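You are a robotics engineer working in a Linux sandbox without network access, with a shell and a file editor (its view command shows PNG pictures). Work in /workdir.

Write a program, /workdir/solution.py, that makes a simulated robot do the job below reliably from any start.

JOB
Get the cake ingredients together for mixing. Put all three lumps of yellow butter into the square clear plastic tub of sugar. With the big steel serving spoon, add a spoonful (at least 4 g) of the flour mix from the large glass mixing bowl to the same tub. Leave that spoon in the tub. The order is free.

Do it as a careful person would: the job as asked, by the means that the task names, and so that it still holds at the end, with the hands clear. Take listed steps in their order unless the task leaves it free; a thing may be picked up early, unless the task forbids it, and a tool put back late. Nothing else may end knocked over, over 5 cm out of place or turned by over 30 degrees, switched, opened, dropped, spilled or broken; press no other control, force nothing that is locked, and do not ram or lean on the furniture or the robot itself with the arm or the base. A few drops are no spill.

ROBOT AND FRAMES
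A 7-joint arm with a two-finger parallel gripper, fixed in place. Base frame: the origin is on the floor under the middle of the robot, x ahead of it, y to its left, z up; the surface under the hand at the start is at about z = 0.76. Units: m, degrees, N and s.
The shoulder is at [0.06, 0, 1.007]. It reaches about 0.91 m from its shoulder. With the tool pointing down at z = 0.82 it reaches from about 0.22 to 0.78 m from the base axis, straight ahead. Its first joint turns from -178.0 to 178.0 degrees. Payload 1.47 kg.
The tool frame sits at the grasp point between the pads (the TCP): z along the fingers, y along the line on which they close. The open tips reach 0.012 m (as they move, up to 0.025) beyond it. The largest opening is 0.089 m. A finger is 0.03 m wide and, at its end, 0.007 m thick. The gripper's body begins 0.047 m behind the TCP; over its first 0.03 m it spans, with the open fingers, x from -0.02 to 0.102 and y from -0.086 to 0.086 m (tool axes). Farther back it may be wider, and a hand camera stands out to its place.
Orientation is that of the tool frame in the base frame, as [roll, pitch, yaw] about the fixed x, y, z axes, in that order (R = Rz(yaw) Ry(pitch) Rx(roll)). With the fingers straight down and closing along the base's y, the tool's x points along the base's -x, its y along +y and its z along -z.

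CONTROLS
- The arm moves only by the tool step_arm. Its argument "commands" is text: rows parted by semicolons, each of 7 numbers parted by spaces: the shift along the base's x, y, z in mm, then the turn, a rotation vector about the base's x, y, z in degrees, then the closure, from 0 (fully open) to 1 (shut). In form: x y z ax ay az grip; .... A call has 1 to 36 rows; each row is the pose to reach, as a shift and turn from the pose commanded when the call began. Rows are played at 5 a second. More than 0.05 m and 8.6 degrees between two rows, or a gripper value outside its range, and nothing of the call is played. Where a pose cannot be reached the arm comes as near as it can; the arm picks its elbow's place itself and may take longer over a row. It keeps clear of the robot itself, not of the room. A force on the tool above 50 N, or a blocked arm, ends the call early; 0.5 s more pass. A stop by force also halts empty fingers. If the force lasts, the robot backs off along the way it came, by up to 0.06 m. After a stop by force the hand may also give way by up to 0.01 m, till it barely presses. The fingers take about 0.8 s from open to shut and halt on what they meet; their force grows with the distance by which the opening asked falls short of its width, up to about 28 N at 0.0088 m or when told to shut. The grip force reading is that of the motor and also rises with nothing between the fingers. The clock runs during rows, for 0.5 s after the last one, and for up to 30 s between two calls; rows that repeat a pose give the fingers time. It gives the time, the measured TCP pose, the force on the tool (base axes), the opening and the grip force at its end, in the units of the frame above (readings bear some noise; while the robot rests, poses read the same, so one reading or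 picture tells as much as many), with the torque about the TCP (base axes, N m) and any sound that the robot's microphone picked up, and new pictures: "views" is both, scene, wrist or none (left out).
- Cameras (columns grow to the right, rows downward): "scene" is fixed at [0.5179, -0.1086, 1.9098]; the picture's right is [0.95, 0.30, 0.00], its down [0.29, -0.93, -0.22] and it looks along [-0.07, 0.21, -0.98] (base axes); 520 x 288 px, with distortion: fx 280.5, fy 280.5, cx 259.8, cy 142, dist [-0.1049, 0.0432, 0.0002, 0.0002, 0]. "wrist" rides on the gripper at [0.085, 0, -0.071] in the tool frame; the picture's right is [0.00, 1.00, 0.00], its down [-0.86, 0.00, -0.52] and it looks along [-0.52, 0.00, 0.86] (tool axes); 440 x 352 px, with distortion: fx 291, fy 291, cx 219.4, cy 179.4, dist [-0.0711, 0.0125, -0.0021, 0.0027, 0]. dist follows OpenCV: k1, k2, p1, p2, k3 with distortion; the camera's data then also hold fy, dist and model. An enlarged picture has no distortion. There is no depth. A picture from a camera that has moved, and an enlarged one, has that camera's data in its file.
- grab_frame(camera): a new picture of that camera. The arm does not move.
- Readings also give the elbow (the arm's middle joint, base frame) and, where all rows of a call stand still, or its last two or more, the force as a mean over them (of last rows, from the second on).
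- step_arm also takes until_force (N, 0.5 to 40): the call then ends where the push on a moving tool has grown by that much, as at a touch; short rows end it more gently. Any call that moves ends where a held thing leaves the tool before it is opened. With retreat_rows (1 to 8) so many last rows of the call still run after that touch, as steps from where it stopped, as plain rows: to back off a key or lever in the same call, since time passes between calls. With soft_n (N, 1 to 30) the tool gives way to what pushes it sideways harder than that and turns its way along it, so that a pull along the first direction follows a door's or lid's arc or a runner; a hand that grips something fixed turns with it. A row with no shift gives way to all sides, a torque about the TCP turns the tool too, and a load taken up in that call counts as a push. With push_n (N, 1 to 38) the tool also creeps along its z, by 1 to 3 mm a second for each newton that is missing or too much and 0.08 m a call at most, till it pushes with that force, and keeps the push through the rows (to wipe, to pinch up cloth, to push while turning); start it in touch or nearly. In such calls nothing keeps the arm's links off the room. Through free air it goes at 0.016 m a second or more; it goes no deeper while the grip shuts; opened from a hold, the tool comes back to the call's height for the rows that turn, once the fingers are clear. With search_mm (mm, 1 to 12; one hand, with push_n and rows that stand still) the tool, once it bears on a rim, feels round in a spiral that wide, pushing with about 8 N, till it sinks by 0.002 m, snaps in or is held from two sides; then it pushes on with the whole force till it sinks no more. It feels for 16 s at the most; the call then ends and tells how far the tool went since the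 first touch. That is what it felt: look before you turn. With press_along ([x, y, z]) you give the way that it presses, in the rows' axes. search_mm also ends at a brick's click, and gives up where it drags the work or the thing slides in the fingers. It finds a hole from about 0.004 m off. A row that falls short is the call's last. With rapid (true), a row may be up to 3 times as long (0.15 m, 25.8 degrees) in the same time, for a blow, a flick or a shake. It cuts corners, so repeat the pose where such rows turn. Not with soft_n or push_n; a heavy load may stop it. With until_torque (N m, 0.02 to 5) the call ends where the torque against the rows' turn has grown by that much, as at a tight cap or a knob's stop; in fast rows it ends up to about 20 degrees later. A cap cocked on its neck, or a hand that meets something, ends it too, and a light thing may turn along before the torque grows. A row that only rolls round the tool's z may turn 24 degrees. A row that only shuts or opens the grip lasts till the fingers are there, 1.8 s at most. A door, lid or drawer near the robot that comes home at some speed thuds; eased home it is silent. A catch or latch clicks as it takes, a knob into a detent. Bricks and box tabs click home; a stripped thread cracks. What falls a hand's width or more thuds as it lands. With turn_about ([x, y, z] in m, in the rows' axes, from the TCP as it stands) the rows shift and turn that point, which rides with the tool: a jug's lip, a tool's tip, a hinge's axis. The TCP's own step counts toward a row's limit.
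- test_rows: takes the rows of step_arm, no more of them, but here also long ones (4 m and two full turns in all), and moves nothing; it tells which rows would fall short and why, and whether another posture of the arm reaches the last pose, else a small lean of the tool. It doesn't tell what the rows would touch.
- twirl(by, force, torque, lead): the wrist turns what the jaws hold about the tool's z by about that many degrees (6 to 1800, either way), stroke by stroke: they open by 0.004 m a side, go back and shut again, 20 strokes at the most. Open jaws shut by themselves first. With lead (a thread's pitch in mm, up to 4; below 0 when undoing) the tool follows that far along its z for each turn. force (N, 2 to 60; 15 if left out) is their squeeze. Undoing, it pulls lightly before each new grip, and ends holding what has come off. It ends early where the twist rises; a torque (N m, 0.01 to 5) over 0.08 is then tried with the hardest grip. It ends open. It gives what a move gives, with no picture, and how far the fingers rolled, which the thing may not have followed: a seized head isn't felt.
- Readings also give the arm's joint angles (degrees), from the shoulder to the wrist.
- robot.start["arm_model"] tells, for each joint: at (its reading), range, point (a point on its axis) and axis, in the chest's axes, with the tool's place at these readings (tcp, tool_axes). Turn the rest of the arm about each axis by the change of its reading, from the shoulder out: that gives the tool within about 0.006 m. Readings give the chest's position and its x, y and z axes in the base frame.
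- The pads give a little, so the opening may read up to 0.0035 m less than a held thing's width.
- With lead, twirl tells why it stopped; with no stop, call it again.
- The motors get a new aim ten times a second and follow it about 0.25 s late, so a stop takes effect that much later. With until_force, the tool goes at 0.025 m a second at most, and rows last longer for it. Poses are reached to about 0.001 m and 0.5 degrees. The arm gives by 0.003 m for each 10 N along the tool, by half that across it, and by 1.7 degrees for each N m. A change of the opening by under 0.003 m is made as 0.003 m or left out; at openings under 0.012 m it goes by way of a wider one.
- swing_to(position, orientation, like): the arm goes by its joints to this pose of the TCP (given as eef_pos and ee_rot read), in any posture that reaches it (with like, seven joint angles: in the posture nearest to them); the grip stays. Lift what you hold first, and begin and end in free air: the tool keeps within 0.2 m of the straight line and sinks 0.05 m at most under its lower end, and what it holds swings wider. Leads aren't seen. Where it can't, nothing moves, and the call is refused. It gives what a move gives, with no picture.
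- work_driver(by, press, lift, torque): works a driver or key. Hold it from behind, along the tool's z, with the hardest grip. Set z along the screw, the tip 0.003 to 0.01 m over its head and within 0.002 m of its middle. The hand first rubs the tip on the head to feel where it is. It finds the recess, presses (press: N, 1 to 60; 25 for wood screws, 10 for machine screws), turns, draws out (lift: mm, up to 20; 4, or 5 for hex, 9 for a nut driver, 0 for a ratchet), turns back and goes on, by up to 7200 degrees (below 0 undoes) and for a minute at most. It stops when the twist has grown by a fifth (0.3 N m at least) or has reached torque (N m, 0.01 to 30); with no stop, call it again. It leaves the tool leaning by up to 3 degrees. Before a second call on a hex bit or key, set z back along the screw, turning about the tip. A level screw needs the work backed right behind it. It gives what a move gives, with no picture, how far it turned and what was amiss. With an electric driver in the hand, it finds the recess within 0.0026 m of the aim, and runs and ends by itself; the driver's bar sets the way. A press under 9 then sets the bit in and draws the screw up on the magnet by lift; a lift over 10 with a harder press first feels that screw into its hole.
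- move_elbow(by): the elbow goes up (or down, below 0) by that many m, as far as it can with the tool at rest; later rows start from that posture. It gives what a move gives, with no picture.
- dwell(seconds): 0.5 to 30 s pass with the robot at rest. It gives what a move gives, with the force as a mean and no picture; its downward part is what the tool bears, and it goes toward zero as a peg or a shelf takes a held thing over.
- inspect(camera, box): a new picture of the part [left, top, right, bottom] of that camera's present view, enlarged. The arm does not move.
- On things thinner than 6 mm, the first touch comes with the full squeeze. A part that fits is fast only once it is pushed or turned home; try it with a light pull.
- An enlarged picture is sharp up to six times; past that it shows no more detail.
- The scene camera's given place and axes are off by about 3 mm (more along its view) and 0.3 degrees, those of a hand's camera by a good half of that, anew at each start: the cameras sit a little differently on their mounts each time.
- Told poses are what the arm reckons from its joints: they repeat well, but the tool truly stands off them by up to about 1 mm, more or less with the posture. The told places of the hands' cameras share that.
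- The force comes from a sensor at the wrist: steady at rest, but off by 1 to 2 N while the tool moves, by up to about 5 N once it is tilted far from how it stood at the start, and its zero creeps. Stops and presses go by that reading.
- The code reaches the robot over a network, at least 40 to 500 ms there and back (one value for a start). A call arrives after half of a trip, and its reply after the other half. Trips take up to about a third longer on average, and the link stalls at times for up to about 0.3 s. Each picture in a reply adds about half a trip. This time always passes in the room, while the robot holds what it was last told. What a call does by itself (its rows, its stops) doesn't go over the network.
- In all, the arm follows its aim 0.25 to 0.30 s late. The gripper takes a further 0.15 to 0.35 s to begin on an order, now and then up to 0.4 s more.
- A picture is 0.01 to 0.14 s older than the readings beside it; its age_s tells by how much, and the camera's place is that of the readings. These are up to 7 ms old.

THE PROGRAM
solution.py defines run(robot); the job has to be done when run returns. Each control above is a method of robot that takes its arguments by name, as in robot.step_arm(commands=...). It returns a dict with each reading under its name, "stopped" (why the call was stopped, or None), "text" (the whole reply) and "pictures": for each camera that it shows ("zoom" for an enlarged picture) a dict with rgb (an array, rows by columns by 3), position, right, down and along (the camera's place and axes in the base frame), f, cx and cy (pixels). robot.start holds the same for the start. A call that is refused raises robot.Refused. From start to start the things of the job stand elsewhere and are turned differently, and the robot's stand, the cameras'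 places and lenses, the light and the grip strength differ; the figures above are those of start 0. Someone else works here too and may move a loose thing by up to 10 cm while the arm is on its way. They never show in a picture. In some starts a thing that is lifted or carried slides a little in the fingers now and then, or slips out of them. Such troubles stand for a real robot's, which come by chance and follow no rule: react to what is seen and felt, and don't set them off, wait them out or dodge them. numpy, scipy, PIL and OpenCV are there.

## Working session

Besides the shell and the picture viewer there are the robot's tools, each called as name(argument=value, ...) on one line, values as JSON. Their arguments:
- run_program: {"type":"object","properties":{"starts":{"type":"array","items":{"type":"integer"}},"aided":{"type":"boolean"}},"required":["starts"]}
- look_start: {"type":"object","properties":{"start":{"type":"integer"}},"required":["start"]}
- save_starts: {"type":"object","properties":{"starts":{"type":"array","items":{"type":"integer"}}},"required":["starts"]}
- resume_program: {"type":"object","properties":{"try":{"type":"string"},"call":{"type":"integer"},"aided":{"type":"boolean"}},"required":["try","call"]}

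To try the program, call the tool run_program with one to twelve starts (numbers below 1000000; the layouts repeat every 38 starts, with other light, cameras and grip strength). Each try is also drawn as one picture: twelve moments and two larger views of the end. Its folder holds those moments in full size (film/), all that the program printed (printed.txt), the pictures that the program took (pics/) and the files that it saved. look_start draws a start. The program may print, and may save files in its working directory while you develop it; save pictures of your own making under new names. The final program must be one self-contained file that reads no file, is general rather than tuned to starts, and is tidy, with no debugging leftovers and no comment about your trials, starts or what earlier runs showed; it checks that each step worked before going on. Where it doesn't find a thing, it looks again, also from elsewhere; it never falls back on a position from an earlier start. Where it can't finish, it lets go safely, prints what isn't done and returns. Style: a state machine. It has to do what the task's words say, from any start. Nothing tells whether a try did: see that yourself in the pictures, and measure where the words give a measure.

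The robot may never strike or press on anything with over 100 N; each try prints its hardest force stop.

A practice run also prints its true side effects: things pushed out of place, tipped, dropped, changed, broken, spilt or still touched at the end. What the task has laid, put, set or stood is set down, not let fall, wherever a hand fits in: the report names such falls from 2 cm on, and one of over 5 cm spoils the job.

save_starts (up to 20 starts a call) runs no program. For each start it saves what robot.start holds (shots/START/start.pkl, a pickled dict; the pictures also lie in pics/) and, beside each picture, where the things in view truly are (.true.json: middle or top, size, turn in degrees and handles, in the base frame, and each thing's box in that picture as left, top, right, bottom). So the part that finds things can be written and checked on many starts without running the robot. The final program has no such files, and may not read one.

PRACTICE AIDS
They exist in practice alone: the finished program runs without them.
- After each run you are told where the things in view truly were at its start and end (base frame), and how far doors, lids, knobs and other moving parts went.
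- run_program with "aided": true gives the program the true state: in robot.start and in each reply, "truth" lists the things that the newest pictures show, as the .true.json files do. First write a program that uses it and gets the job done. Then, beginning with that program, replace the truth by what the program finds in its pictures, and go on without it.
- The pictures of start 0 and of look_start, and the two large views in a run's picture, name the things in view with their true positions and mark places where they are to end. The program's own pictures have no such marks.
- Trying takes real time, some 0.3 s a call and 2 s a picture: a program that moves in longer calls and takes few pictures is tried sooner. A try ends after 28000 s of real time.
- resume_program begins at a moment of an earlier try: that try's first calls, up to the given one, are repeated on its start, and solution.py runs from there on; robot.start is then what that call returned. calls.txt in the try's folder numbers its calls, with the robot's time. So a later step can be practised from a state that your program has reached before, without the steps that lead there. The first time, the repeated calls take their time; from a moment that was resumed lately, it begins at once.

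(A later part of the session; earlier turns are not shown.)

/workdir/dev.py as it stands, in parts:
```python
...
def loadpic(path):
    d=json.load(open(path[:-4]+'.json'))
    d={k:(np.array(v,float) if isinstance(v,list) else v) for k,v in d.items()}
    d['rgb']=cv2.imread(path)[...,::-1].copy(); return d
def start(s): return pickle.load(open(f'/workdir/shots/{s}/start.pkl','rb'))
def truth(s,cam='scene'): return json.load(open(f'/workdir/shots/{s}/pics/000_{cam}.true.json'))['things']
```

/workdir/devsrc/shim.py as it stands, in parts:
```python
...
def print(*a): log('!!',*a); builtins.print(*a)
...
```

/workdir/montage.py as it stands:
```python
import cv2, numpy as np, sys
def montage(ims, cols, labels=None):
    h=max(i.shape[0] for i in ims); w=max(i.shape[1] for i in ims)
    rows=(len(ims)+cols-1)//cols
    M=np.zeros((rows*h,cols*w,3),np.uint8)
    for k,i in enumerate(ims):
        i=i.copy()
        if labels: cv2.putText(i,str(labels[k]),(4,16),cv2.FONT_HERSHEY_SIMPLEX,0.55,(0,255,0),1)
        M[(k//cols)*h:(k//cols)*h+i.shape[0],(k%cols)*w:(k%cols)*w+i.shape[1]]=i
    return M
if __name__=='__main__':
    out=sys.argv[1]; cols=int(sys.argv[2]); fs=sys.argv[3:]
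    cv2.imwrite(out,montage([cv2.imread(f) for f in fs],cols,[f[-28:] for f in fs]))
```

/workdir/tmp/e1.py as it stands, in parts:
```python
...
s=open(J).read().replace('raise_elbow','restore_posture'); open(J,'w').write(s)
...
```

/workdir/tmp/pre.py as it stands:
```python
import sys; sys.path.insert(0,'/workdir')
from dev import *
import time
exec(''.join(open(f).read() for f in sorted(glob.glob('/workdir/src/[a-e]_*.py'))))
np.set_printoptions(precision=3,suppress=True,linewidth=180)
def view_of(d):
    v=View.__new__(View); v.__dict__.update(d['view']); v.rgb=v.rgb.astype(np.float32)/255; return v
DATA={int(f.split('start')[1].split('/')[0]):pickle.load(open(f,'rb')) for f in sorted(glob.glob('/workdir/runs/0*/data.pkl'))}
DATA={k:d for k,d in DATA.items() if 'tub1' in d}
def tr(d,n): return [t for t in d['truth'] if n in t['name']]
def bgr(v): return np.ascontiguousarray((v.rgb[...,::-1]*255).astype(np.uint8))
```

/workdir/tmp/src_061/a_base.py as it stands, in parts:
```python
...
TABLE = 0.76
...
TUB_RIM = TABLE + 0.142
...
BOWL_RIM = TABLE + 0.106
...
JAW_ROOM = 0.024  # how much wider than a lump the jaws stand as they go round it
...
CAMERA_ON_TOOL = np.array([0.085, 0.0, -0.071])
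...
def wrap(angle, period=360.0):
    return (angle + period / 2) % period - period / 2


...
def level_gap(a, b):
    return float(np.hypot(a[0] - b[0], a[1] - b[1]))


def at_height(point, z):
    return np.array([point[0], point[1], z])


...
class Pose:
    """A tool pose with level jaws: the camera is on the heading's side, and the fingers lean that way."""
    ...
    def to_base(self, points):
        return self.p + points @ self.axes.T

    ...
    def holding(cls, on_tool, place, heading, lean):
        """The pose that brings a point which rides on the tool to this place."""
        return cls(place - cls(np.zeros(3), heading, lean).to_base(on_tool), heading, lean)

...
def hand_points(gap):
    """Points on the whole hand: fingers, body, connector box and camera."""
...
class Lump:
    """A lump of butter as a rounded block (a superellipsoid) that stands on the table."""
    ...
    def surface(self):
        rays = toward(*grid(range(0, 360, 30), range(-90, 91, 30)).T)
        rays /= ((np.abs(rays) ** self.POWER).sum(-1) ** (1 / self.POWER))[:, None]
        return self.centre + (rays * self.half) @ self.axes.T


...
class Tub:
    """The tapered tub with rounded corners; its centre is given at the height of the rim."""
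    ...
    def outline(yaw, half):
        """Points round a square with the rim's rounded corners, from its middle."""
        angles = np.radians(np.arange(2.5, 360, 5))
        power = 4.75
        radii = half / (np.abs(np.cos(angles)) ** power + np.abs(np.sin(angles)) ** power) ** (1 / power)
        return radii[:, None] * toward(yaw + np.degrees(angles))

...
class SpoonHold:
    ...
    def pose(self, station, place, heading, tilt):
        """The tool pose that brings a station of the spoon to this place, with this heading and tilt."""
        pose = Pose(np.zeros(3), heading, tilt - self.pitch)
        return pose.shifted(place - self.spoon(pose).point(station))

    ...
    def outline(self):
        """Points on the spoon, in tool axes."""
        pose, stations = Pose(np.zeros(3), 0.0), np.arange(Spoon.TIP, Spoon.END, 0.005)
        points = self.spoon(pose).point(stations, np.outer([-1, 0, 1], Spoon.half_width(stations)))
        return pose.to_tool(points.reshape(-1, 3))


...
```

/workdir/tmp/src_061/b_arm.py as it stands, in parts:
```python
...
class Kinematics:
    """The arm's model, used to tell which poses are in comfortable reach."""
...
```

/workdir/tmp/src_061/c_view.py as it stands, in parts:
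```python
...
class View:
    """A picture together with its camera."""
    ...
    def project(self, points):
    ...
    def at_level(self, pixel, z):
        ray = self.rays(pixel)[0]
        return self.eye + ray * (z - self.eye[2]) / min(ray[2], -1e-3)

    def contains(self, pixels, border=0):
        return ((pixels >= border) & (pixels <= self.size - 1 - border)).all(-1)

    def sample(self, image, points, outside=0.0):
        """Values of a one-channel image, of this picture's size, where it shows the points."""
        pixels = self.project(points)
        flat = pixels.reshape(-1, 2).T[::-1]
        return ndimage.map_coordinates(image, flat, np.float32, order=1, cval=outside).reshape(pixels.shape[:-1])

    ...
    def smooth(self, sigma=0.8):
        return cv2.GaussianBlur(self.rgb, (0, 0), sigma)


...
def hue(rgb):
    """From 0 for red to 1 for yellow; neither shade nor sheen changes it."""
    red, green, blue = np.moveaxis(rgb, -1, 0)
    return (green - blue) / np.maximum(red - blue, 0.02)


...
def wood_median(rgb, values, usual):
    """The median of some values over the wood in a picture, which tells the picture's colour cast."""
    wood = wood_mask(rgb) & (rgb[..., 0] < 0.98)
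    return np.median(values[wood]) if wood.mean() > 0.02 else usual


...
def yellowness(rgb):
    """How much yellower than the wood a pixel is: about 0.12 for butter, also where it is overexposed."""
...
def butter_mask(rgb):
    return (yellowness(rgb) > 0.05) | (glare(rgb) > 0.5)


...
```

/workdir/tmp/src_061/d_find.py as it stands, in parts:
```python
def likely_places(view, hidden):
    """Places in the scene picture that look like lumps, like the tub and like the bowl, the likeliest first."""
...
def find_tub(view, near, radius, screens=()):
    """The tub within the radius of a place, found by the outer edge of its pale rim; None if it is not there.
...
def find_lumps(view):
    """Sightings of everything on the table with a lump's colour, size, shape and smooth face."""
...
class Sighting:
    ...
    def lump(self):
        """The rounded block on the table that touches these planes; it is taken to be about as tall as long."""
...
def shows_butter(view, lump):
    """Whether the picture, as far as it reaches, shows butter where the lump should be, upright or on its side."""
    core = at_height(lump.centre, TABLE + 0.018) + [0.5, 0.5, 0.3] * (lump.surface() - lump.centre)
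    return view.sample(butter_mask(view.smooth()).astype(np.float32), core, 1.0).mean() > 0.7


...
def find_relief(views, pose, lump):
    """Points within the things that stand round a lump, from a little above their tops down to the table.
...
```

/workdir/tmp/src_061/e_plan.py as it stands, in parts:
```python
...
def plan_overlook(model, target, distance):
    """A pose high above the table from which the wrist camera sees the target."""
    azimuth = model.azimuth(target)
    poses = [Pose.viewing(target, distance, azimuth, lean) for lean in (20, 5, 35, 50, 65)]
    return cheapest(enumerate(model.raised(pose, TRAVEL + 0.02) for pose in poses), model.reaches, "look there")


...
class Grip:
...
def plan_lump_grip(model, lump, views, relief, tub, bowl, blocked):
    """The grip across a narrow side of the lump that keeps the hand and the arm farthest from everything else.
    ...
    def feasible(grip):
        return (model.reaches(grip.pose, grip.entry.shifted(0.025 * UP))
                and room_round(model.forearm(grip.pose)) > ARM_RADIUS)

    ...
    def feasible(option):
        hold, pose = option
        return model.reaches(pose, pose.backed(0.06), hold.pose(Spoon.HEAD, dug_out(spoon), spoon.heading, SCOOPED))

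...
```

View /workdir/runs/061_start234/film.png

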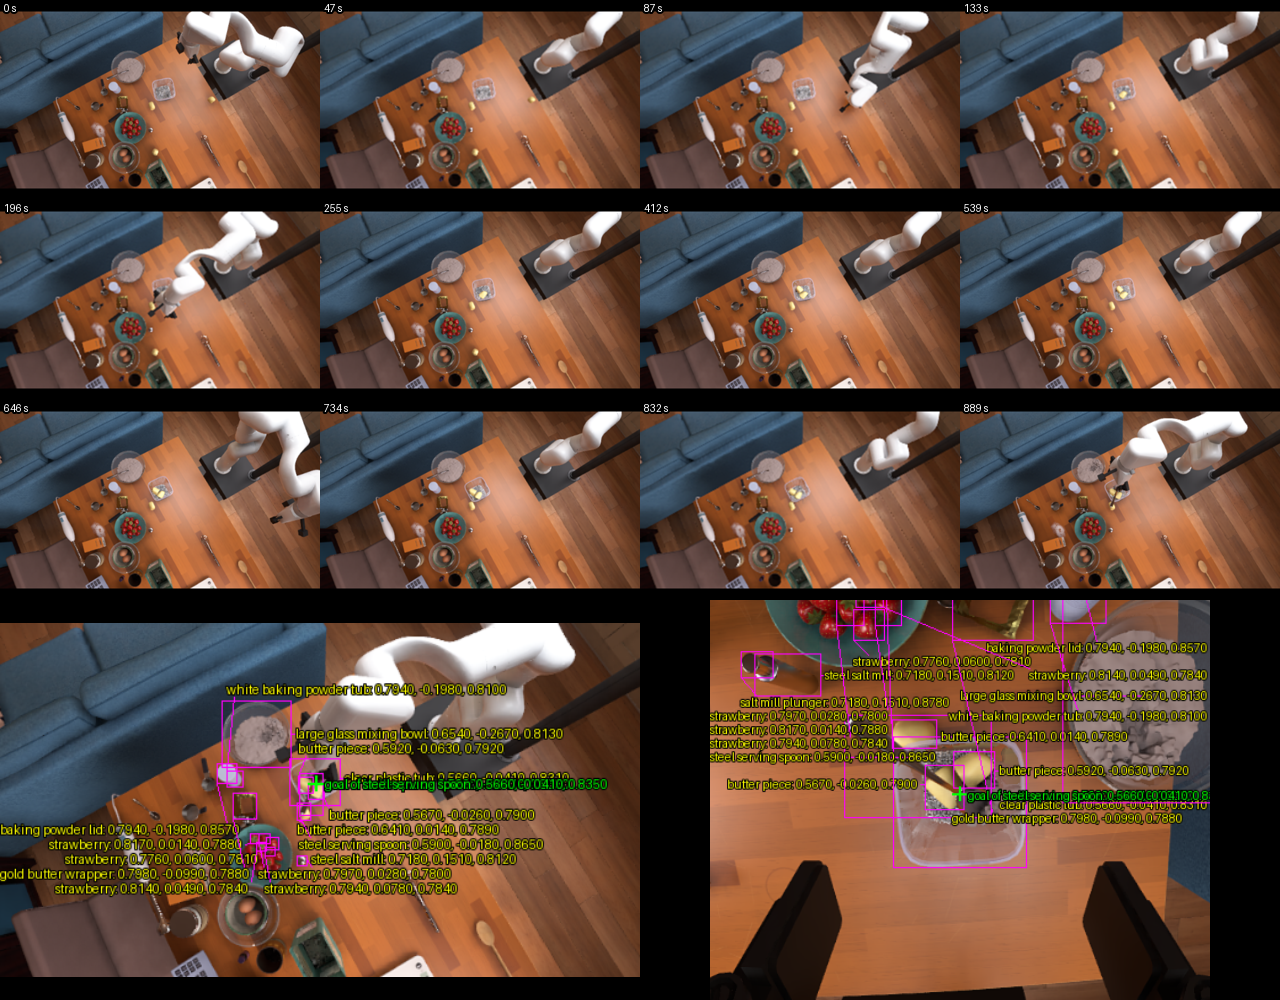

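```bash
cd /workdir; cat dev.py | head -60; cat > tmp/t_234.py <<'E'
exec(open('tmp/pre.py').read())
d='runs/061_start234/pics/'
def V(n): return View(loadpic(d+n+'.png'))
st=start(6)
model=Kinematics(st)
scene=V('299_scene'); z=V('300_zoom')
tub=find_tub(z,np.array([0.53,-0.04,TUB_RIM]),0.11); print(tub)
for n in ('304','306','308','311'):
    v=V(n+'_wrist'); l,t,b=likely_places(v,lambda p:False)
    print(n,v.eye,[p.round(3) for p in l[:5]],[s.centre for s in find_lumps(v)], find_tub(v,tub.centre,0.11))
for n in ('314','316','318'):
    v=V(n+'_wrist'); print(n,v.eye,[(s.centre,s.lump()) for s in find_lumps(v)], find_tub(v,tub.centre,0.02))
E
python tmp/t_234.py
```

```text
import json, glob, numpy as np, cv2, pickle
from montage import montage
def loadpic(path):
    d=json.load(open(path[:-4]+'.json'))
    d={k:(np.array(v,float) if isinstance(v,list) else v) for k,v in d.items()}
    d['rgb']=cv2.imread(path)[...,::-1].copy(); return d
def start(s): return pickle.load(open(f'/workdir/shots/{s}/start.pkl','rb'))
def truth(s,cam='scene'): return json.load(open(f'/workdir/shots/{s}/pics/000_{cam}.true.json'))['things']
Tub(centre=array([ 0.533, -0.024,  0.902]), yaw=np.float64(-17.57028250441921))
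304 [ 0.56  -0.128  1.202] [array([0.64 , 0.015, 0.784]), array([0.545, 0.005, 0.784]), array([ 0.55 , -0.06 ,  0.784])] [array([0.64 , 0.014, 0.784]), array([ 0.541, -0.025,  0.784])] Tub(centre=array([ 0.533, -0.025,  0.902]), yaw=np.float64(-17.893420495542955))
306 [0.443 0.674 1.201] [array([0.33 , 0.645, 0.784])] [] None
308 [0.73  0.392 1.202] [array([0.74 , 0.6  , 0.784])] [] None
311 [0.835 0.004 1.202] [array([0.63 , 0.015, 0.784]), array([ 0.78 , -0.125,  0.784]), array([ 0.525, -0.06 ,  0.784]), array([0.54 , 0.   , 0.784])] [array([0.636, 0.015, 0.784]), array([ 0.539, -0.009,  0.784]), array([ 0.532, -0.054,  0.784])] None
314 [ 0.551 -0.07   1.105] [(array([0.643, 0.013, 0.784]), Lump(centre=array([0.638, 0.01 , 0.791]), yaw=np.float64(-3.9609485600729277), half=(np.float64(0.013758318443067144), np.float64(0.0288719117667271), np.float64(0.031181664708065267)))), (array([ 0.544, -0.052,  0.784]), Lump(centre=array([ 0.543, -0.052,  0.787]), yaw=np.float64(103.73384127429273), half=(np.float64(0.024646592950603535), np.float64(0.019471964739902873), np.float64(0.02661832038665182)))), (array([ 0.539, -0.008,  0.784]), Lump(centre=array([ 0.539, -0.009,  0.79 ]), yaw=np.float64(2.0134113871239565), half=(np.float64(0.02778233574677428), np.float64(0.020416025144047865), np.float64(0.030004922606516223))))] Tub(centre=array([ 0.532, -0.024,  0.902]), yaw=np.float64(-17.37489697270172))
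316 [ 0.584 -0.032  1.107] [(array([0.64 , 0.013, 0.784]), Lump(centre=array([0.638, 0.012, 0.79 ]), yaw=np.float64(88.03092162836822), half=(np.float64(0.027491071606503763), np.float64(0.01691696772164879), np.float64(0.029690357335024065)))), (array([ 0.543, -0.054,  0.784]), Lump(centre=array([ 0.543, -0.053,  0.787]), yaw=np.float64(5.275971250989745), half=(np.float64(0.019687236069710255), np.float64(0.024660542633764257), np.float64(0.0266333860444654)))), (array([ 0.537, -0.009,  0.784]), Lump(centre=array([ 0.538, -0.009,  0.789]), yaw=np.float64(95.96624224214789), half=(np.float64(0.022240338898348522), np.float64(0.026908178122048078), np.float64(0.029060832371811927))))] Tub(centre=array([ 0.531, -0.024,  0.902]), yaw=np.float64(-17.441958689742634))
318 [ 0.585 -0.068  1.106] [(array([0.64 , 0.013, 0.784]), Lump(centre=array([0.638, 0.011, 0.79 ]), yaw=np.float64(178.59367792245766), half=(np.float64(0.016862399301218), np.float64(0.028141831011278897), np.float64(0.03039317749218121)))), (array([ 0.542, -0.052,  0.784]), Lump(centre=array([ 0.543, -0.052,  0.786]), yaw=np.float64(8.464197308679855), half=(np.float64(0.019766255412636175), np.float64(0.02421415806041114), np.float64(0.026151290705244034)))), (array([ 0.537, -0.008,  0.784]), Lump(centre=array([ 0.538, -0.009,  0.789]), yaw=np.float64(3.315008074556004), half=(np.float64(0.027251209135465304), np.float64(0.020974331108334715), np.float64(0.02943130586630253))))] Tub(centre=array([ 0.532, -0.024,  0.902]), yaw=np.float64(-18.409837649887066))
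```

```bash
cd /workdir; cat >> tmp/t_234.py <<'E'
print()
for n in ('304','306','308','311'):
    v=V(n+'_wrist'); l,t,b=likely_places(v,lambda p:False)
    print(n,[(p.round(3),find_tub(v,p,0.11)) for p in [tub.centre]+t[:7]])
montage([bgr(V(n+'_wrist')) for n in ('304','306','308','311','314','318')],3,'tmp/m.png') if False else None
ims=[bgr(V(n+'_wrist')) for n in ('304','306','308','311','314','318')]
cv2.imwrite('tmp/m.png',np.vstack([np.hstack(ims[:3]),np.hstack(ims[3:])]))
E
python tmp/t_234.py | tail -5
```

```text
304 [(array([ 0.533, -0.024,  0.902]), Tub(centre=array([ 0.533, -0.025,  0.902]), yaw=np.float64(-17.893420495542955))), (array([ 0.635, -0.225,  0.902]), None), (array([ 0.505, -0.045,  0.902]), Tub(centre=array([ 0.533, -0.025,  0.902]), yaw=np.float64(-17.87349861449539))), (array([ 0.24 , -0.13 ,  0.902]), None)]
306 [(array([ 0.533, -0.024,  0.902]), None), (array([0.57 , 0.655, 0.902]), Tub(centre=array([0.571, 0.672, 0.902]), yaw=np.float64(-0.3740109150095563))), (array([0.175, 0.66 , 0.902]), None), (array([0.245, 0.48 , 0.902]), None), (array([0.44 , 0.53 , 0.902]), None), (array([0.475, 0.405, 0.902]), None), (array([0.42 , 0.835, 0.902]), None)]
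308 [(array([ 0.533, -0.024,  0.902]), None), (array([0.66 , 0.61 , 0.902]), None), (array([0.785, 0.455, 0.902]), None), (array([0.81 , 0.33 , 0.902]), None), (array([0.72 , 0.12 , 0.902]), None), (array([0.865, 0.18 , 0.902]), None)]
311 [(array([ 0.533, -0.024,  0.902]), None), (array([ 0.795, -0.2  ,  0.902]), None), (array([ 0.66 , -0.255,  0.902]), None), (array([ 0.54 , -0.02 ,  0.902]), None), (array([0.76 , 0.11 , 0.902]), None), (array([0.865, 0.14 , 0.902]), None), (array([ 0.68 , -0.06 ,  0.902]), None), (array([0.74 , 0.29 , 0.902]), None)]
```

View /workdir/tmp/m.png

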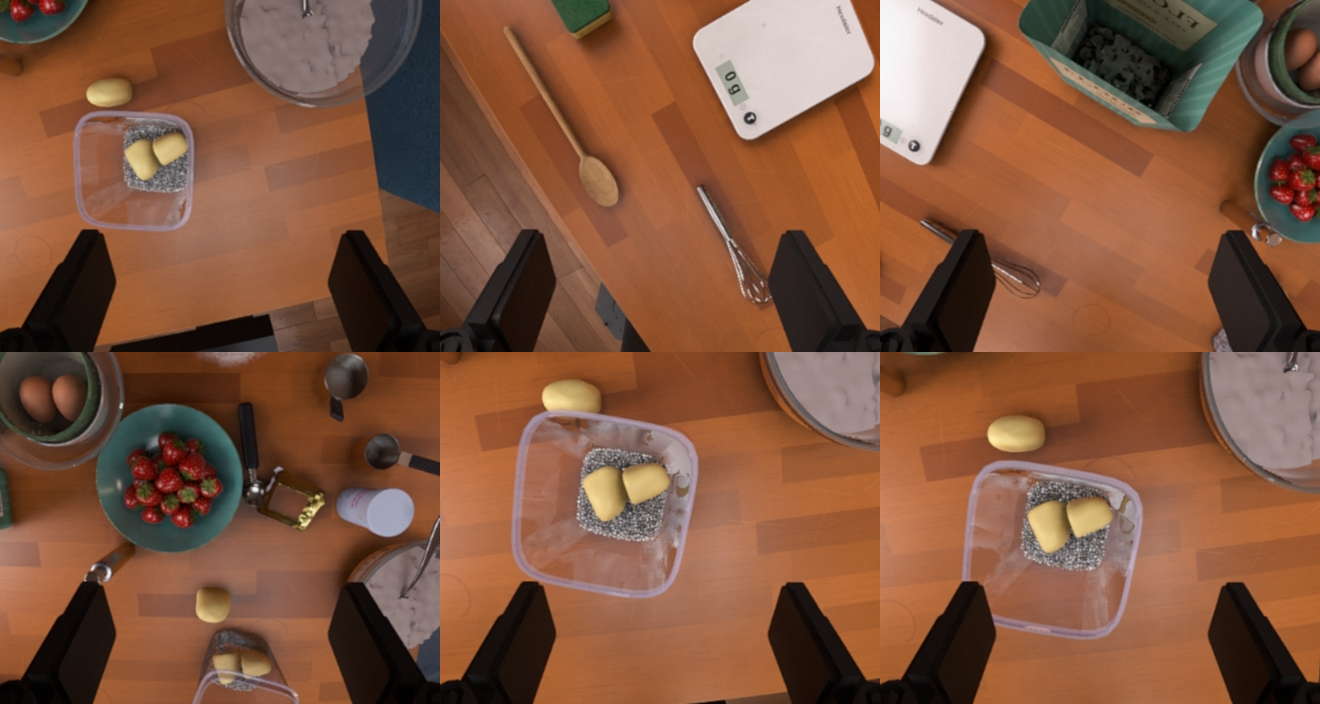

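```bash
cd /workdir; ls runs | sed 's/_.*//' | sort | uniq -c | tail -30 | tr '\n' ' '; ls runs/059_start222; ls runs/*/data.pkl | wc -l; ls tmp/*.py | tr '\n' ' '; python - <<'E'
import json,glob
print(json.load(open('/workdir/runs/061_start234/pics/306_wrist.json')))
t=json.load(open('/workdir/shots/6/pics/000_scene.true.json'))['things']
print([ (x['name'],x.get('centre'),x.get('size')) for x in t if any(w in x['name'] for w in ('tub','butter','scale','bowl'))])
E
ls shots | wc -l
```

```text
     12 032      12 033      12 034       3 035       1 036       1 037      12 038      12 039       1 040      12 041       1 042       1 043       1 044       1 045       1 046       1 047       1 048       1 049       1 050       1 051       1 052       1 053      12 054      10 055       1 056      12 057       4 058      12 059       1 060      12 061 calls.txt
film
film.png
pics
printed.txt
solution.py
12
tmp/b1.py tmp/c1.py tmp/col.py tmp/col2.py tmp/e1.py tmp/e2.py tmp/e3.py tmp/e30.py tmp/e31.py tmp/e4.py tmp/e5.py tmp/e_plan_old.py tmp/ed.py tmp/endpics.py tmp/evalset.py tmp/evalview.py tmp/final_041.py tmp/final_059.py tmp/final_061.py tmp/grips.py tmp/h1.py tmp/h2.py tmp/h3.py tmp/holdset.py tmp/lumppics.py tmp/mkset.py tmp/near.py tmp/plan_test.py tmp/pre.py tmp/r1.py tmp/show.py tmp/sil.py tmp/sp.py tmp/st.py tmp/st2.py tmp/st3.py tmp/st4.py tmp/t10.py tmp/t11.py tmp/t12.py tmp/t13.py tmp/t14.py tmp/t15.py tmp/t153.py tmp/t155.py tmp/t157.py tmp/t16.py tmp/t17.py tmp/t18.py tmp/t19.py tmp/t2.py tmp/t3.py tmp/t30.py tmp/t31.py tmp/t32.py tmp/t33.py tmp/t34.py tmp/t35.py tmp/t36.py tmp/t37.py tmp/t38.py tmp/t39.py tmp/t4.py tmp/t5.py tmp/t6.py tmp/t7.py tmp/t8.py tmp/t9.py tmp/t_200.py tmp/t_234.py tmp/t_arc.py tmp/t_cram.py tmp/t_entry.py tmp/t_flip.py tmp/t_lumps.py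 tmp/t_past.py tmp/t_plans.py tmp/t_reach.py tmp/t_rel.py tmp/t_rel2.py tmp/t_rel3.py tmp/t_rel4.py tmp/t_rel5.py tmp/t_retry.py tmp/t_ring.py tmp/t_sq.py tmp/t_sq2.py tmp/t_wall.py tmp/t_wb.py tmp/t_wrist.py tmp/tub.py tmp/vis.py tmp/ystat.py {'position': [0.4434, 0.674, 1.2014], 'right': [0.868, -0.4966, 0.0042], 'down': [-0.4879, -0.8511, 0.194], 'along': [-0.0927, -0.1705, -0.981], 'f': 291.0, 'cx': 219.4, 'cy': 179.4, 'fy': 291.0, 'dist': [-0.0711, 0.0125, -0.0021, 0.0027, 0], 'model': 'radial', 'age_s': 0.032}
[('butter piece', [0.275, 0.17, 0.784], [0.041, 0.038, 0.048]), ('clear plastic tub', [0.532, -0.023, 0.831], [0.121, 0.121, 0.142]), ('butter piece', [0.641, 0.014, 0.789], [0.037, 0.055, 0.058]), ('butter piece', [0.763, 0.285, 0.782], [0.042, 0.037, 0.044]), ('large glass mixing bowl', [0.654, -0.267, 0.813], [0.217, 0.212, 0.106])]
40
```

```bash
cd /workdir; cat > tmp/t_hollow.py <<'E'
exec(open('tmp/pre.py').read())
import sys,os
def hollow(view,tub,screens=()):
    rgb=view.smooth(); blue=np.log(rgb[...,2]+0.1)
    mid=at_height(tub.centre,TUB_RIM-0.005)
    on=view.sample(blue,mid+Tub.outline(tub.yaw,0.0627),np.nan)
    out=[]
    for h in (0.05,0.045):
        inn=view.sample(blue,mid+Tub.outline(tub.yaw,h),np.nan)
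        out.append(np.nanmean(np.tanh((on-inn)/0.3)))
    return out
res=[]
runs=sorted(glob.glob('runs/05[479]_start*')+glob.glob('runs/061_start*'))[int(sys.argv[1])::2]
for r in runs:
    s=int(r.split('start')[1]); T=[t for t in truth(s%38) if 'plastic tub' in t['name']]
    if not T: print('no truth',r); continue
    c=at_height(T[0]['centre'],TUB_RIM)
    for f in sorted(glob.glob(r+'/pics/*.png')):
        v=View(loadpic(f))
        if 'scene' in f: continue
        if 'zoom' in f and (np.linalg.norm(v.project(c)-v.size/2)>0.1*v.size[0] or v.size[0]/v.f*np.linalg.norm(c-v.eye)<0.25): continue
        if not v.contains(v.project(c),10): continue
        t=find_tub(v,c,0.03)
        if t: res.append((f,level_gap(t.centre,c),*hollow(v,t)))
pickle.dump(res,open(f'tmp/hollow{sys.argv[1]}.pkl','wb'))
if sys.argv[1]=='0':
    v=View(loadpic('runs/061_start234/pics/306_wrist.png')); print(hollow(v,find_tub(v,np.array([0.57,0.655,TUB_RIM]),0.11)))
E
export OMP_NUM_THREADS=1; time (python tmp/t_hollow.py 0 & python tmp/t_hollow.py 1; wait); python - <<'E'
import pickle,numpy as np
r=pickle.load(open('/workdir/tmp/hollow0.pkl','rb'))+pickle.load(open('/workdir/tmp/hollow1.pkl','rb'))
for k in ('zoom','wrist'):
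    a=np.array([x[1:] for x in r if k in x[0]]); print(k,len(a),np.percentile(a,[0,1,5,50,95,100],axis=0).round(3).T)
for x in sorted(r,key=lambda x:x[2])[:12]: print(x)
E
```

```text
[np.float32(-0.4567196), np.float32(-0.424572)]
zoom 227 [[0.001 0.001 0.001 0.004 0.008 0.022]
 [0.265 0.319 0.402 0.657 0.866 0.917]
 [0.286 0.371 0.415 0.658 0.818 0.901]]
wrist 504 [[0.    0.    0.001 0.002 0.006 0.022]
 [0.035 0.194 0.324 0.654 0.874 0.92 ]
 [0.092 0.225 0.348 0.665 0.895 0.939]]
('runs/057_start212/pics/189_wrist.png', 0.0020820023143250017, np.float32(0.03528976), np.float32(0.0921655))
('runs/059_start229/pics/181_wrist.png', 0.000692712689379837, np.float32(0.07508195), np.float32(0.19108404))
('runs/061_start234/pics/236_wrist.png', 0.0038229118538081674, np.float32(0.1376574), np.float32(0.18358977))
('runs/059_start223/pics/085_wrist.png', 0.0023918728225947243, np.float32(0.15124872), np.float32(0.1800057))
('runs/059_start223/pics/230_wrist.png', 0.001299169414220747, np.float32(0.16195513), np.float32(0.22762196))
('runs/059_start224/pics/187_wrist.png', 0.0007550875743099279, np.float32(0.19404916), np.float32(0.22539176))
('runs/057_start214/pics/182_wrist.png', 0.0026511601252004143, np.float32(0.19829728), np.float32(0.2346667))
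('runs/061_start239/pics/000_wrist.png', 0.009678366242780692, np.float32(0.20098208), np.float32(0.5481173))
('runs/059_start223/pics/206_wrist.png', 0.002769061972331621, np.float32(0.2101025), np.float32(0.23523024))
('runs/061_start234/pics/014_wrist.png', 0.0036900882821654154, np.float32(0.22350009), np.float32(0.24698257))
('runs/054_start206/pics/120_wrist.png', 0.0012197501956232966, np.float32(0.22922939), np.float32(0.30840403))
('runs/054_start207/pics/000_wrist.png', 0.012410966704151278, np.float32(0.22939403), np.float32(0.48209593))
real	4m10.481s
user	7m36.865s
sys	0m5.462s
```

```bash
cd /workdir; cat > tmp/t_hollow2.py <<'E'
exec(open('tmp/t_hollow.py').read().split('res=[]')[0])
runs=sorted(glob.glob('runs/05[479]_start*')+glob.glob('runs/061_start*'))
fs=[f for r in runs for f in sorted(glob.glob(r+'/pics/*wrist.png'))]
fs=[f for f in fs if json.load(open(f[:-4]+'.json'))['position'][2]>1.05]
print(len(fs))
for f in fs[int(sys.argv[1])::4]:
    s=int(f.split('start')[1].split('/')[0]); T=[t for t in truth(s%38) if 'plastic tub' in t['name']]
    c=at_height(T[0]['centre'],TUB_RIM)
    v=View(loadpic(f))
    for p in likely_places(v,lambda p:False)[1][:7]:
        if level_gap(p,c)<0.15: continue
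        t=find_tub(v,p,0.11)
        if t and level_gap(t.centre,c)>0.03: print(f,t.centre,np.round(hollow(v,t),2),flush=True)
E
export OMP_NUM_THREADS=1; time (timeout 500 python tmp/t_hollow2.py 0 & timeout 500 python tmp/t_hollow2.py 2; wait)
```

```text
801
runs/057_start215/pics/000_wrist.png [0.715 0.225 0.902] [-0.33 -0.43]
real	8m20.034s
user	15m48.155s
sys	0m23.611s
```

```bash
cd /workdir; cat > tmp/t_shade.py <<'E'
exec(open('tmp/pre.py').read())
d='runs/061_start234/pics/'
L=Lump(np.array([0.641,0.014,0.789]),0,(0.0185,0.0275,0.029))
ims=[]
for n in ('017','019','115','117','156','158','239','241','261','263'):
    v=View(loadpic(d+n+'_wrist.png')); rgb=v.smooth()
    core = at_height(L.centre, TABLE + 0.018) + [0.5, 0.5, 0.3] * (L.surface() - L.centre)
    col=np.array([v.sample(rgb[...,k],core,np.nan) for k in range(3)]).T
    print(n,v.eye,np.nanpercentile(col,[10,50,90],axis=0).round(2).tolist(),'hue',np.nanpercentile(hue(col),[10,50,90]).round(2),'wood',wood_median(rgb,hue(rgb),0.36).round(2),[wood_median(rgb,rgb[...,k],0).round(2) for k in range(3)],'y',np.nanmedian(v.sample(yellowness(rgb),core,np.nan)).round(3),shows_butter(v,L))
    im=bgr(v)
    for p in v.project(core).astype(int): cv2.circle(im,tuple(map(int,p)),1,(255,0,0))
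    ims.append(cv2.resize(im,None,fx=.7,fy=.7))
cv2.imwrite('tmp/m.png',np.vstack([np.hstack(ims[:5]),np.hstack(ims[5:])]))
E
python tmp/t_shade.py; cat tmp/t_entry.py
```

```text
017 [0.742 0.053 0.867] [[0.39, 0.24, 0.12], [0.43, 0.3, 0.17], [0.59, 0.45, 0.27]] hue [0.47 0.51 0.57] wood 0.34 [np.float32(0.52), np.float32(0.3), np.float32(0.18)] y 0.084 True
019 [0.742 0.054 0.812] [[0.25, 0.14, 0.05], [0.29, 0.19, 0.09], [0.46, 0.34, 0.2]] hue [0.42 0.48 0.54] wood 0.37 [np.float32(0.41), np.float32(0.23), np.float32(0.12)] y 0.055 False
115 [0.755 0.028 0.887] [[0.37, 0.24, 0.11], [0.39, 0.26, 0.14], [0.5, 0.36, 0.2]] hue [0.47 0.5  0.54] wood 0.34 [np.float32(0.53), np.float32(0.31), np.float32(0.19)] y 0.078 True
117 [0.755 0.029 0.832] [[0.23, 0.12, 0.04], [0.26, 0.14, 0.05], [0.28, 0.17, 0.08]] hue [0.42 0.43 0.47] wood 0.36 [np.float32(0.41), np.float32(0.22), np.float32(0.11)] y 0.01 False
156 [0.754 0.018 0.887] [[0.38, 0.24, 0.11], [0.4, 0.26, 0.14], [0.49, 0.35, 0.2]] hue [0.46 0.49 0.53] wood 0.34 [np.float32(0.54), np.float32(0.31), np.float32(0.19)] y 0.075 True
158 [0.755 0.019 0.832] [[0.27, 0.15, 0.05], [0.3, 0.16, 0.06], [0.31, 0.19, 0.09]] hue [0.42 0.43 0.47] wood 0.37 [np.float32(0.45), np.float32(0.24), np.float32(0.13)] y 0.014 False
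239 [0.749 0.052 0.889] [[0.4, 0.26, 0.12], [0.42, 0.3, 0.16], [0.58, 0.44, 0.26]] hue [0.48 0.52 0.57] wood 0.34 [np.float32(0.53), np.float32(0.3), np.float32(0.18)] y 0.085 True
241 [0.748 0.052 0.834] [[0.23, 0.12, 0.04], [0.27, 0.16, 0.07], [0.32, 0.21, 0.1]] hue [0.43 0.47 0.49] wood 0.36 [np.float32(0.41), np.float32(0.23), np.float32(0.12)] y 0.048 False
261 [0.748 0.028 0.888] [[0.37, 0.24, 0.11], [0.39, 0.27, 0.14], [0.49, 0.35, 0.2]] hue [0.47 0.5  0.54] wood 0.35 [np.float32(0.51), np.float32(0.29), np.float32(0.17)] y 0.081 True
263 [0.748 0.028 0.833] [[0.29, 0.16, 0.06], [0.31, 0.18, 0.08], [0.32, 0.2, 0.09]] hue [0.42 0.44 0.47] wood 0.37 [np.float32(0.47), np.float32(0.25), np.float32(0.13)] y 0.028 False
import cv2,glob,sys,json,numpy as np
sys.path.insert(0,'/workdir')
from montage import montage
ims=[];lab=[]
for s in sys.argv[1:]:
    n=sorted(glob.glob(f'runs/{s}/pics/*wrist.png'))[3:5]
    ims+=[cv2.imread(k) for k in n]; lab+=[s+k[-13:] for k in n]
cv2.imwrite('tmp/m.png',montage(ims,4,lab))
```

```bash
cd /workdir; cat > tmp/t_shade2.py <<'E'
exec(open('tmp/pre.py').read())
runs=sorted(glob.glob('runs/05[579]_start*')+glob.glob('runs/061_start*'))
rows=[]
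for r in runs:
    s=int(r.split('start')[1])
    fs=sorted(glob.glob(r+'/pics/*.png'))
    lump=None; last=None
    for i,f in enumerate(fs):
        if 'wrist' not in f: last=None; continue
        # third wrist picture after a zoom = last overlook view
        if i>=3 and 'zoom' in fs[i-3] and 'wrist' in fs[i-1] and 'wrist' in fs[i-2] and i+1<len(fs) and 'wrist' in fs[i+1]:
            v=View(loadpic(f)); nx=View(loadpic(fs[i+1]))
            if nx.eye[2]>1.02: continue
            S=find_lumps(v)
            if not S: continue
            mid=v.at_level(v.size/2,TABLE)
            L=min(S,key=lambda o:level_gap(o.centre,mid)).lump()
            core = at_height(L.centre, TABLE + 0.018) + [0.5, 0.5, 0.3] * (L.surface() - L.centre)
            for k in (1,2):
                if i+k>=len(fs) or 'wrist' not in fs[i+k]: break
                w=View(loadpic(fs[i+k])); rgb=w.smooth()
                if w.eye[2]>1.02: break
                b=butter_mask(rgb); wr=wood_median(rgb,rgb[...,0],0.6)
                out=[w.sample((b|(rgb[...,0]<t*wr)).astype(np.float32),core,1.0).mean() for t in (0,0.7,0.8,0.9)]
                rows.append((fs[i+k],k,out,w.project(core)))
print(len(rows))
bad=[r for r in rows if r[2][0]<0.9]
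ims=[];lab=[]
for f,k,o,px in bad:
    print(f,k,np.round(o,2))
    im=cv2.imread(f)
    cv2.polylines(im,[cv2.convexHull(px.astype(np.int32))],True,(255,0,0),1)
    ims.append(cv2.resize(im,None,fx=.45,fy=.45)); lab.append(f[14:17]+'/'+f[-13:-10]+' %.2f %.2f'%(o[0],o[2]))
cv2.imwrite('tmp/m.png',montage(ims,7,lab))
E
python tmp/t_shade2.py
```

```text
241
runs/057_start212/pics/018_wrist.png 1 [0. 0. 0. 0.]
runs/057_start214/pics/019_wrist.png 1 [0. 0. 0. 0.]
runs/059_start223/pics/160_wrist.png 1 [0. 0. 0. 0.]
runs/059_start226/pics/018_wrist.png 1 [0. 0. 0. 0.]
runs/059_start227/pics/077_wrist.png 1 [0.   0.   0.   0.83]
runs/059_start228/pics/019_wrist.png 1 [0. 0. 0. 0.]
runs/061_start234/pics/019_wrist.png 2 [0.53 0.82 1.   1.  ]
runs/061_start234/pics/117_wrist.png 2 [0.05 1.   1.   1.  ]
runs/061_start234/pics/158_wrist.png 2 [0.22 0.99 1.   1.  ]
runs/061_start234/pics/241_wrist.png 2 [0.47 0.98 1.   1.  ]
runs/061_start234/pics/263_wrist.png 2 [0.   0.88 1.   1.  ]
runs/061_start234/pics/286_wrist.png 2 [0.45 0.95 1.   1.  ]
runs/061_start235/pics/020_wrist.png 1 [0. 0. 0. 0.]
runs/061_start236/pics/086_wrist.png 1 [0. 0. 0. 0.]
runs/061_start240/pics/079_wrist.png 1 [0.   0.   0.   0.01]
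runs/061_start245/pics/018_wrist.png 1 [0.   0.   0.   0.04]
```

View /workdir/tmp/m.png

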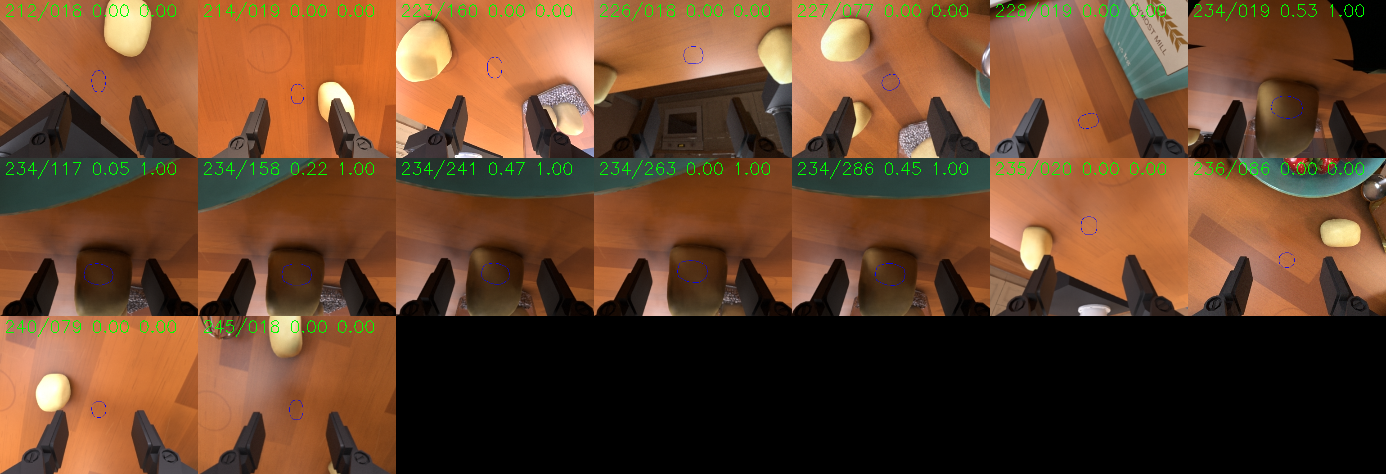

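```bash
cd /workdir; cat tmp/t_rel2.py; cat > tmp/t_234b.py <<'E'
exec(open('tmp/pre.py').read())
import sys
d='runs/061_start234/pics/'
def V(n): return View(loadpic(d+n+'.png'))
model=Kinematics(start(6))
print([(t['name'],t['centre'],t['size']) for t in truth(6) if any(w in t['name'] for w in ('teal','bowl','mill','wrapper'))])
views=[V(n+'_wrist') for n in ('009','011','014')]
scene=V('002_scene')
tub=find_tub(views[-1],np.array([0.532,-0.023,TUB_RIM]),0.03); bowl=np.array([0.654,-0.267,BOWL_RIM])
L=min(find_lumps(views[-1]),key=lambda o:level_gap(o.centre,[0.641,0.014])).lump(); print(L,tub)
above=plan_overlook(model,L.centre,0.32)
v=views[-1]
above=Pose.holding(CAMERA_ON_TOOL,v.eye,above.heading,above.lean)
rel=find_relief(views,above,L)
_c=cheapest
def cheapest(options,feasible,what):
    options=sorted(options,key=lambda p:p[0]); k=0; seen=[]
    for c,g in options:
        if feasible(g):
            key=(round(g.pose.lean),round(g.pose.heading/30))
            if key in seen: continue
            seen.append(key)
            cam=g.pose.to_base(CAMERA_ON_TOOL)
            print('%.1f'%c,g.pose.p,'h %.0f l %.0f'%(wrap(g.pose.heading),g.pose.lean),'w %.3f'%g.width,'entry',g.entry.p-g.pose.p,'cam',cam); k+=1
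            if k>9: break
    return _c(options,feasible,what)
g=plan_lump_grip(model,L,[scene,v],rel,tub,bowl,[])
ims=[bgr(x) for x in views]
top=np.zeros((352,440,3),np.uint8)
for p in rel[np.argsort(rel[:,2])]:
    h=(p[2]-TABLE)/0.15; cv2.circle(top,(int(220-(p[1]-0.014)*800),int(176-(p[0]-0.641)*800)),2,(int(255*(1-min(h,1))),100,int(255*min(h,1))),-1)
cv2.circle(top,(220,176),18,(0,255,255),1)
for p in g.pose.to_base(hand_points(g.width+JAW_ROOM)): cv2.circle(top,(int(220-(p[1]-0.014)*800),int(176-(p[0]-0.641)*800)),1,(255,255,255),-1)
cv2.imwrite('tmp/m.png',np.vstack([np.hstack(ims[:2]),np.hstack([ims[2],top])]))
E
python tmp/t_234b.py
```

```text
exec(open('/workdir/tmp/pre.py').read())
import os
from scipy.spatial import ConvexHull
ST={int(f.split('start')[1].split('/')[0]):(f,pickle.load(open(f,'rb'))) for f in sorted(glob.glob('/workdir/runs/055*/stereo.pkl'))}
rng=np.random.default_rng(0)
def dense(gap):
    b=[finger_points(gap),grid(np.linspace(-0.021,0.021,6),np.linspace(-0.052,0.052,14),[-0.045]),grid(np.linspace(-0.027,0.027,7),np.linspace(-0.052,0.052,14),(-0.06,-0.075,-0.1)),
       grid(np.linspace(0.03,0.074,7),np.linspace(-0.015,0.015,4),[-0.074]),grid([0.1],(-0.015,0,0.015),[-0.06]),grid([0.087],(-0.015,0,0.015),[-0.067]),grid([0.114],(-0.015,0,0.015),(-0.085,-0.1)),grid(np.linspace(-0.057,-0.035,4),np.linspace(-0.022,0.022,5),(-0.078,-0.1,-0.118))]
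    return np.vstack(b)
def millclear(g,mill):
    pts=np.vstack([p.to_base(dense(g.width+JAW_ROOM)) for p in (Pose(q,g.pose.heading,g.pose.lean) for q in np.linspace(g.pose.p,g.entry.p,12))])
    lv=np.linalg.norm((pts-mill)[:,:2],axis=1)-0.0135; up=pts[:,2]-TABLE-0.135
    return np.where((lv<0)&(up<0),np.maximum(lv,up),np.hypot(np.maximum(lv,0),np.maximum(up,0))).min()
res=[]
for s,(f,its) in list(ST.items())[int(sys.argv[1])::2]:
  T=truth(s%38); tt=[t for t in T if 'plastic tub' in t['name']][0]; tub=Tub(at_height(tt['centre'],TUB_RIM),tt['yaw'])
  bowl=at_height([t for t in T if 'glass mixing' in t['name']][0]['centre'],BOWL_RIM)
  K=Kinematics(start(s%38)); scene=View(loadpic(os.path.dirname(f)+'/pics/000_scene.png'))
  for k,it in enumerate(its[:2]):
    views=[View(p) for p in it['views']]
    for n in range(3):
      c=it['target']+np.r_[rng.uniform(-0.025,0.025,2),0]
      if level_gap(c,it['mill'])<0.04 or tub.outside_wall(c)<0.04: continue
      lump=Lump(c,rng.uniform(0,180),[(0.021,0.019,0.024),(0.0275,0.0185,0.029)][n%2]); lump.centre[2]=TABLE+lump.half[2]
      R=find_relief(views,Pose(*it['poses'][-1]),lump); out=[]
      for rel in (R[:0],R):
        t=time.time()
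        try:
          g=plan_lump_grip(K,lump,[scene,views[-1]],rel,tub,bowl,[])
          out.append('clear %6.3f turn %4.0f lean %3.0f w %.3f skew %2.0f %.1fs'%(millclear(g,it['mill']),wrap(g.pose.heading-K.azimuth(c)),g.pose.lean,g.width,abs(wrap(g.pose.heading-lump.yaw,90)),time.time()-t))
        except Trouble: out.append('none')
      print(s,k,'r %.2f d %.3f'%(level_gap(c,K.shoulder),level_gap(c,it['mill'])),' | '.join(out),flush=True)
[('large glass mixing bowl', [0.654, -0.267, 0.813], [0.217, 0.212, 0.106])]
Lump(centre=array([0.641, 0.014, 0.789]), yaw=np.float64(81.4784900238914), half=(np.float64(0.026421585881048572), np.float64(0.020196167110277014), np.float64(0.028535312751532458))) Tub(centre=array([ 0.536, -0.024,  0.902]), yaw=np.float64(-17.927931609394307))
6.1 [0.641 0.014 0.793] h 21 l -30 w 0.054 entry [0.    0.    0.055] cam [0.743 0.054 0.812]
8.4 [0.653 0.018 0.792] h 20 l -18 w 0.054 entry [0.    0.    0.055] cam [0.749 0.053 0.833]
8.4 [0.653 0.015 0.792] h 5 l -18 w 0.054 entry [0.    0.    0.055] cam [0.756 0.023 0.833]
10.4 [0.646 0.017 0.793] h 35 l -30 w 0.052 entry [0.    0.    0.055] cam [0.736 0.079 0.812]
12.0 [0.652 0.009 0.792] h -25 l -18 w 0.054 entry [ 0.    -0.     0.055] cam [ 0.745 -0.035  0.833]
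14.7 [0.643 0.026 0.793] h 80 l -18 w 0.041 entry [0.009 0.047 0.132] cam [0.662 0.127 0.835]
14.8 [0.641 0.014 0.791] h 21 l -15 w 0.054 entry [0.045 0.018 0.132] cam [0.735 0.051 0.838]
16.8 [0.643 0.026 0.794] h 80 l -30 w 0.041 entry [0.009 0.047 0.132] cam [0.663 0.133 0.813]
28.0 [0.645 0.018 0.793] h 50 l -18 w 0.049 entry [0.    0.    0.055] cam [0.712 0.097 0.834]
36.3 [0.649 0.023 0.794] h 50 l -30 w 0.049 entry [0.    0.    0.055] cam [0.72  0.106 0.813]
```

View /workdir/tmp/m.png

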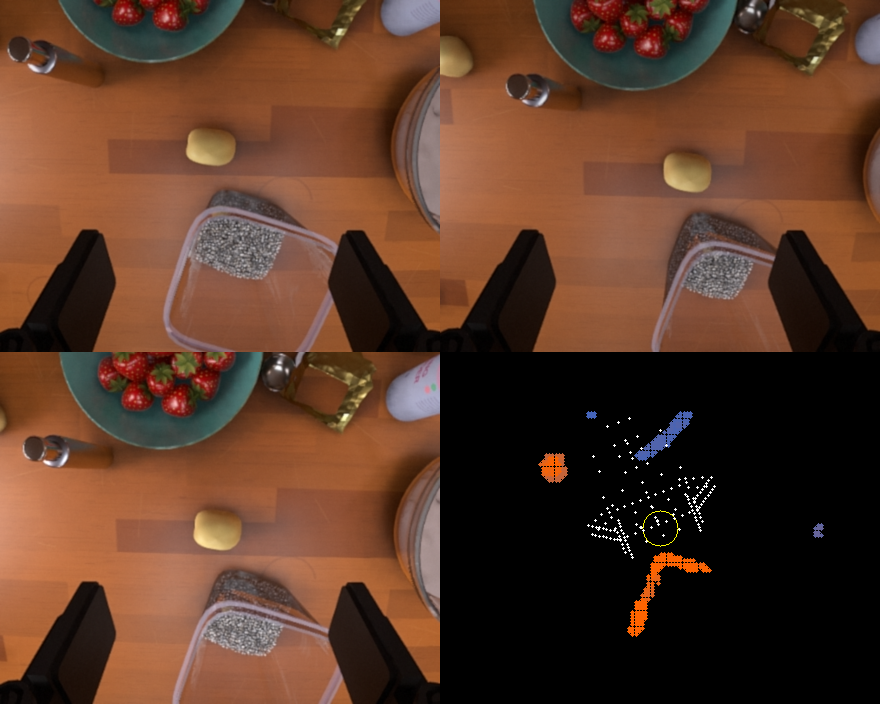

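```bash
cd /workdir; cat tmp/ed.py; python - <<'E'
import json,glob
names={}
for f in glob.glob('/workdir/shots/*/pics/*.true.json'):
    for t in json.load(open(f))['things']:
        names.setdefault(t['name'],[]).append((t.get('centre'),t.get('size')))
for n,v in names.items(): print(n,len(v),v[0])
E
```

```text
def sub(path, old, new):
    s=open(path).read(); assert s.count(old)==1,(path,old,s.count(old)); open(path,'w').write(s.replace(old,new))
def between(path, a, b, new):
    s=open(path).read(); i=s.index(a); j=s.index(b,i) if b else len(s); open(path,'w').write(s[:i]+new+s[j:])
A,B,C,D,P,J=['/workdir/src/'+n for n in ('a_base.py','b_arm.py','c_view.py','d_find.py','e_plan.py','f_job.py')]
butter piece 240 ([0.565, 0.407, 0.784], [0.041, 0.038, 0.048])
clear plastic tub 80 ([0.555, 0.093, 0.831], [0.121, 0.121, 0.142])
steel serving spoon 80 ([0.702, -0.11, 0.833], [0.245, 0.04, 0.013])
large glass mixing bowl 80 ([0.654, -0.117, 0.813], [0.217, 0.212, 0.106])
small steel whisk 2 ([0.45, 0.6, 0.783], [0.222, 0.046, 0.048])
```

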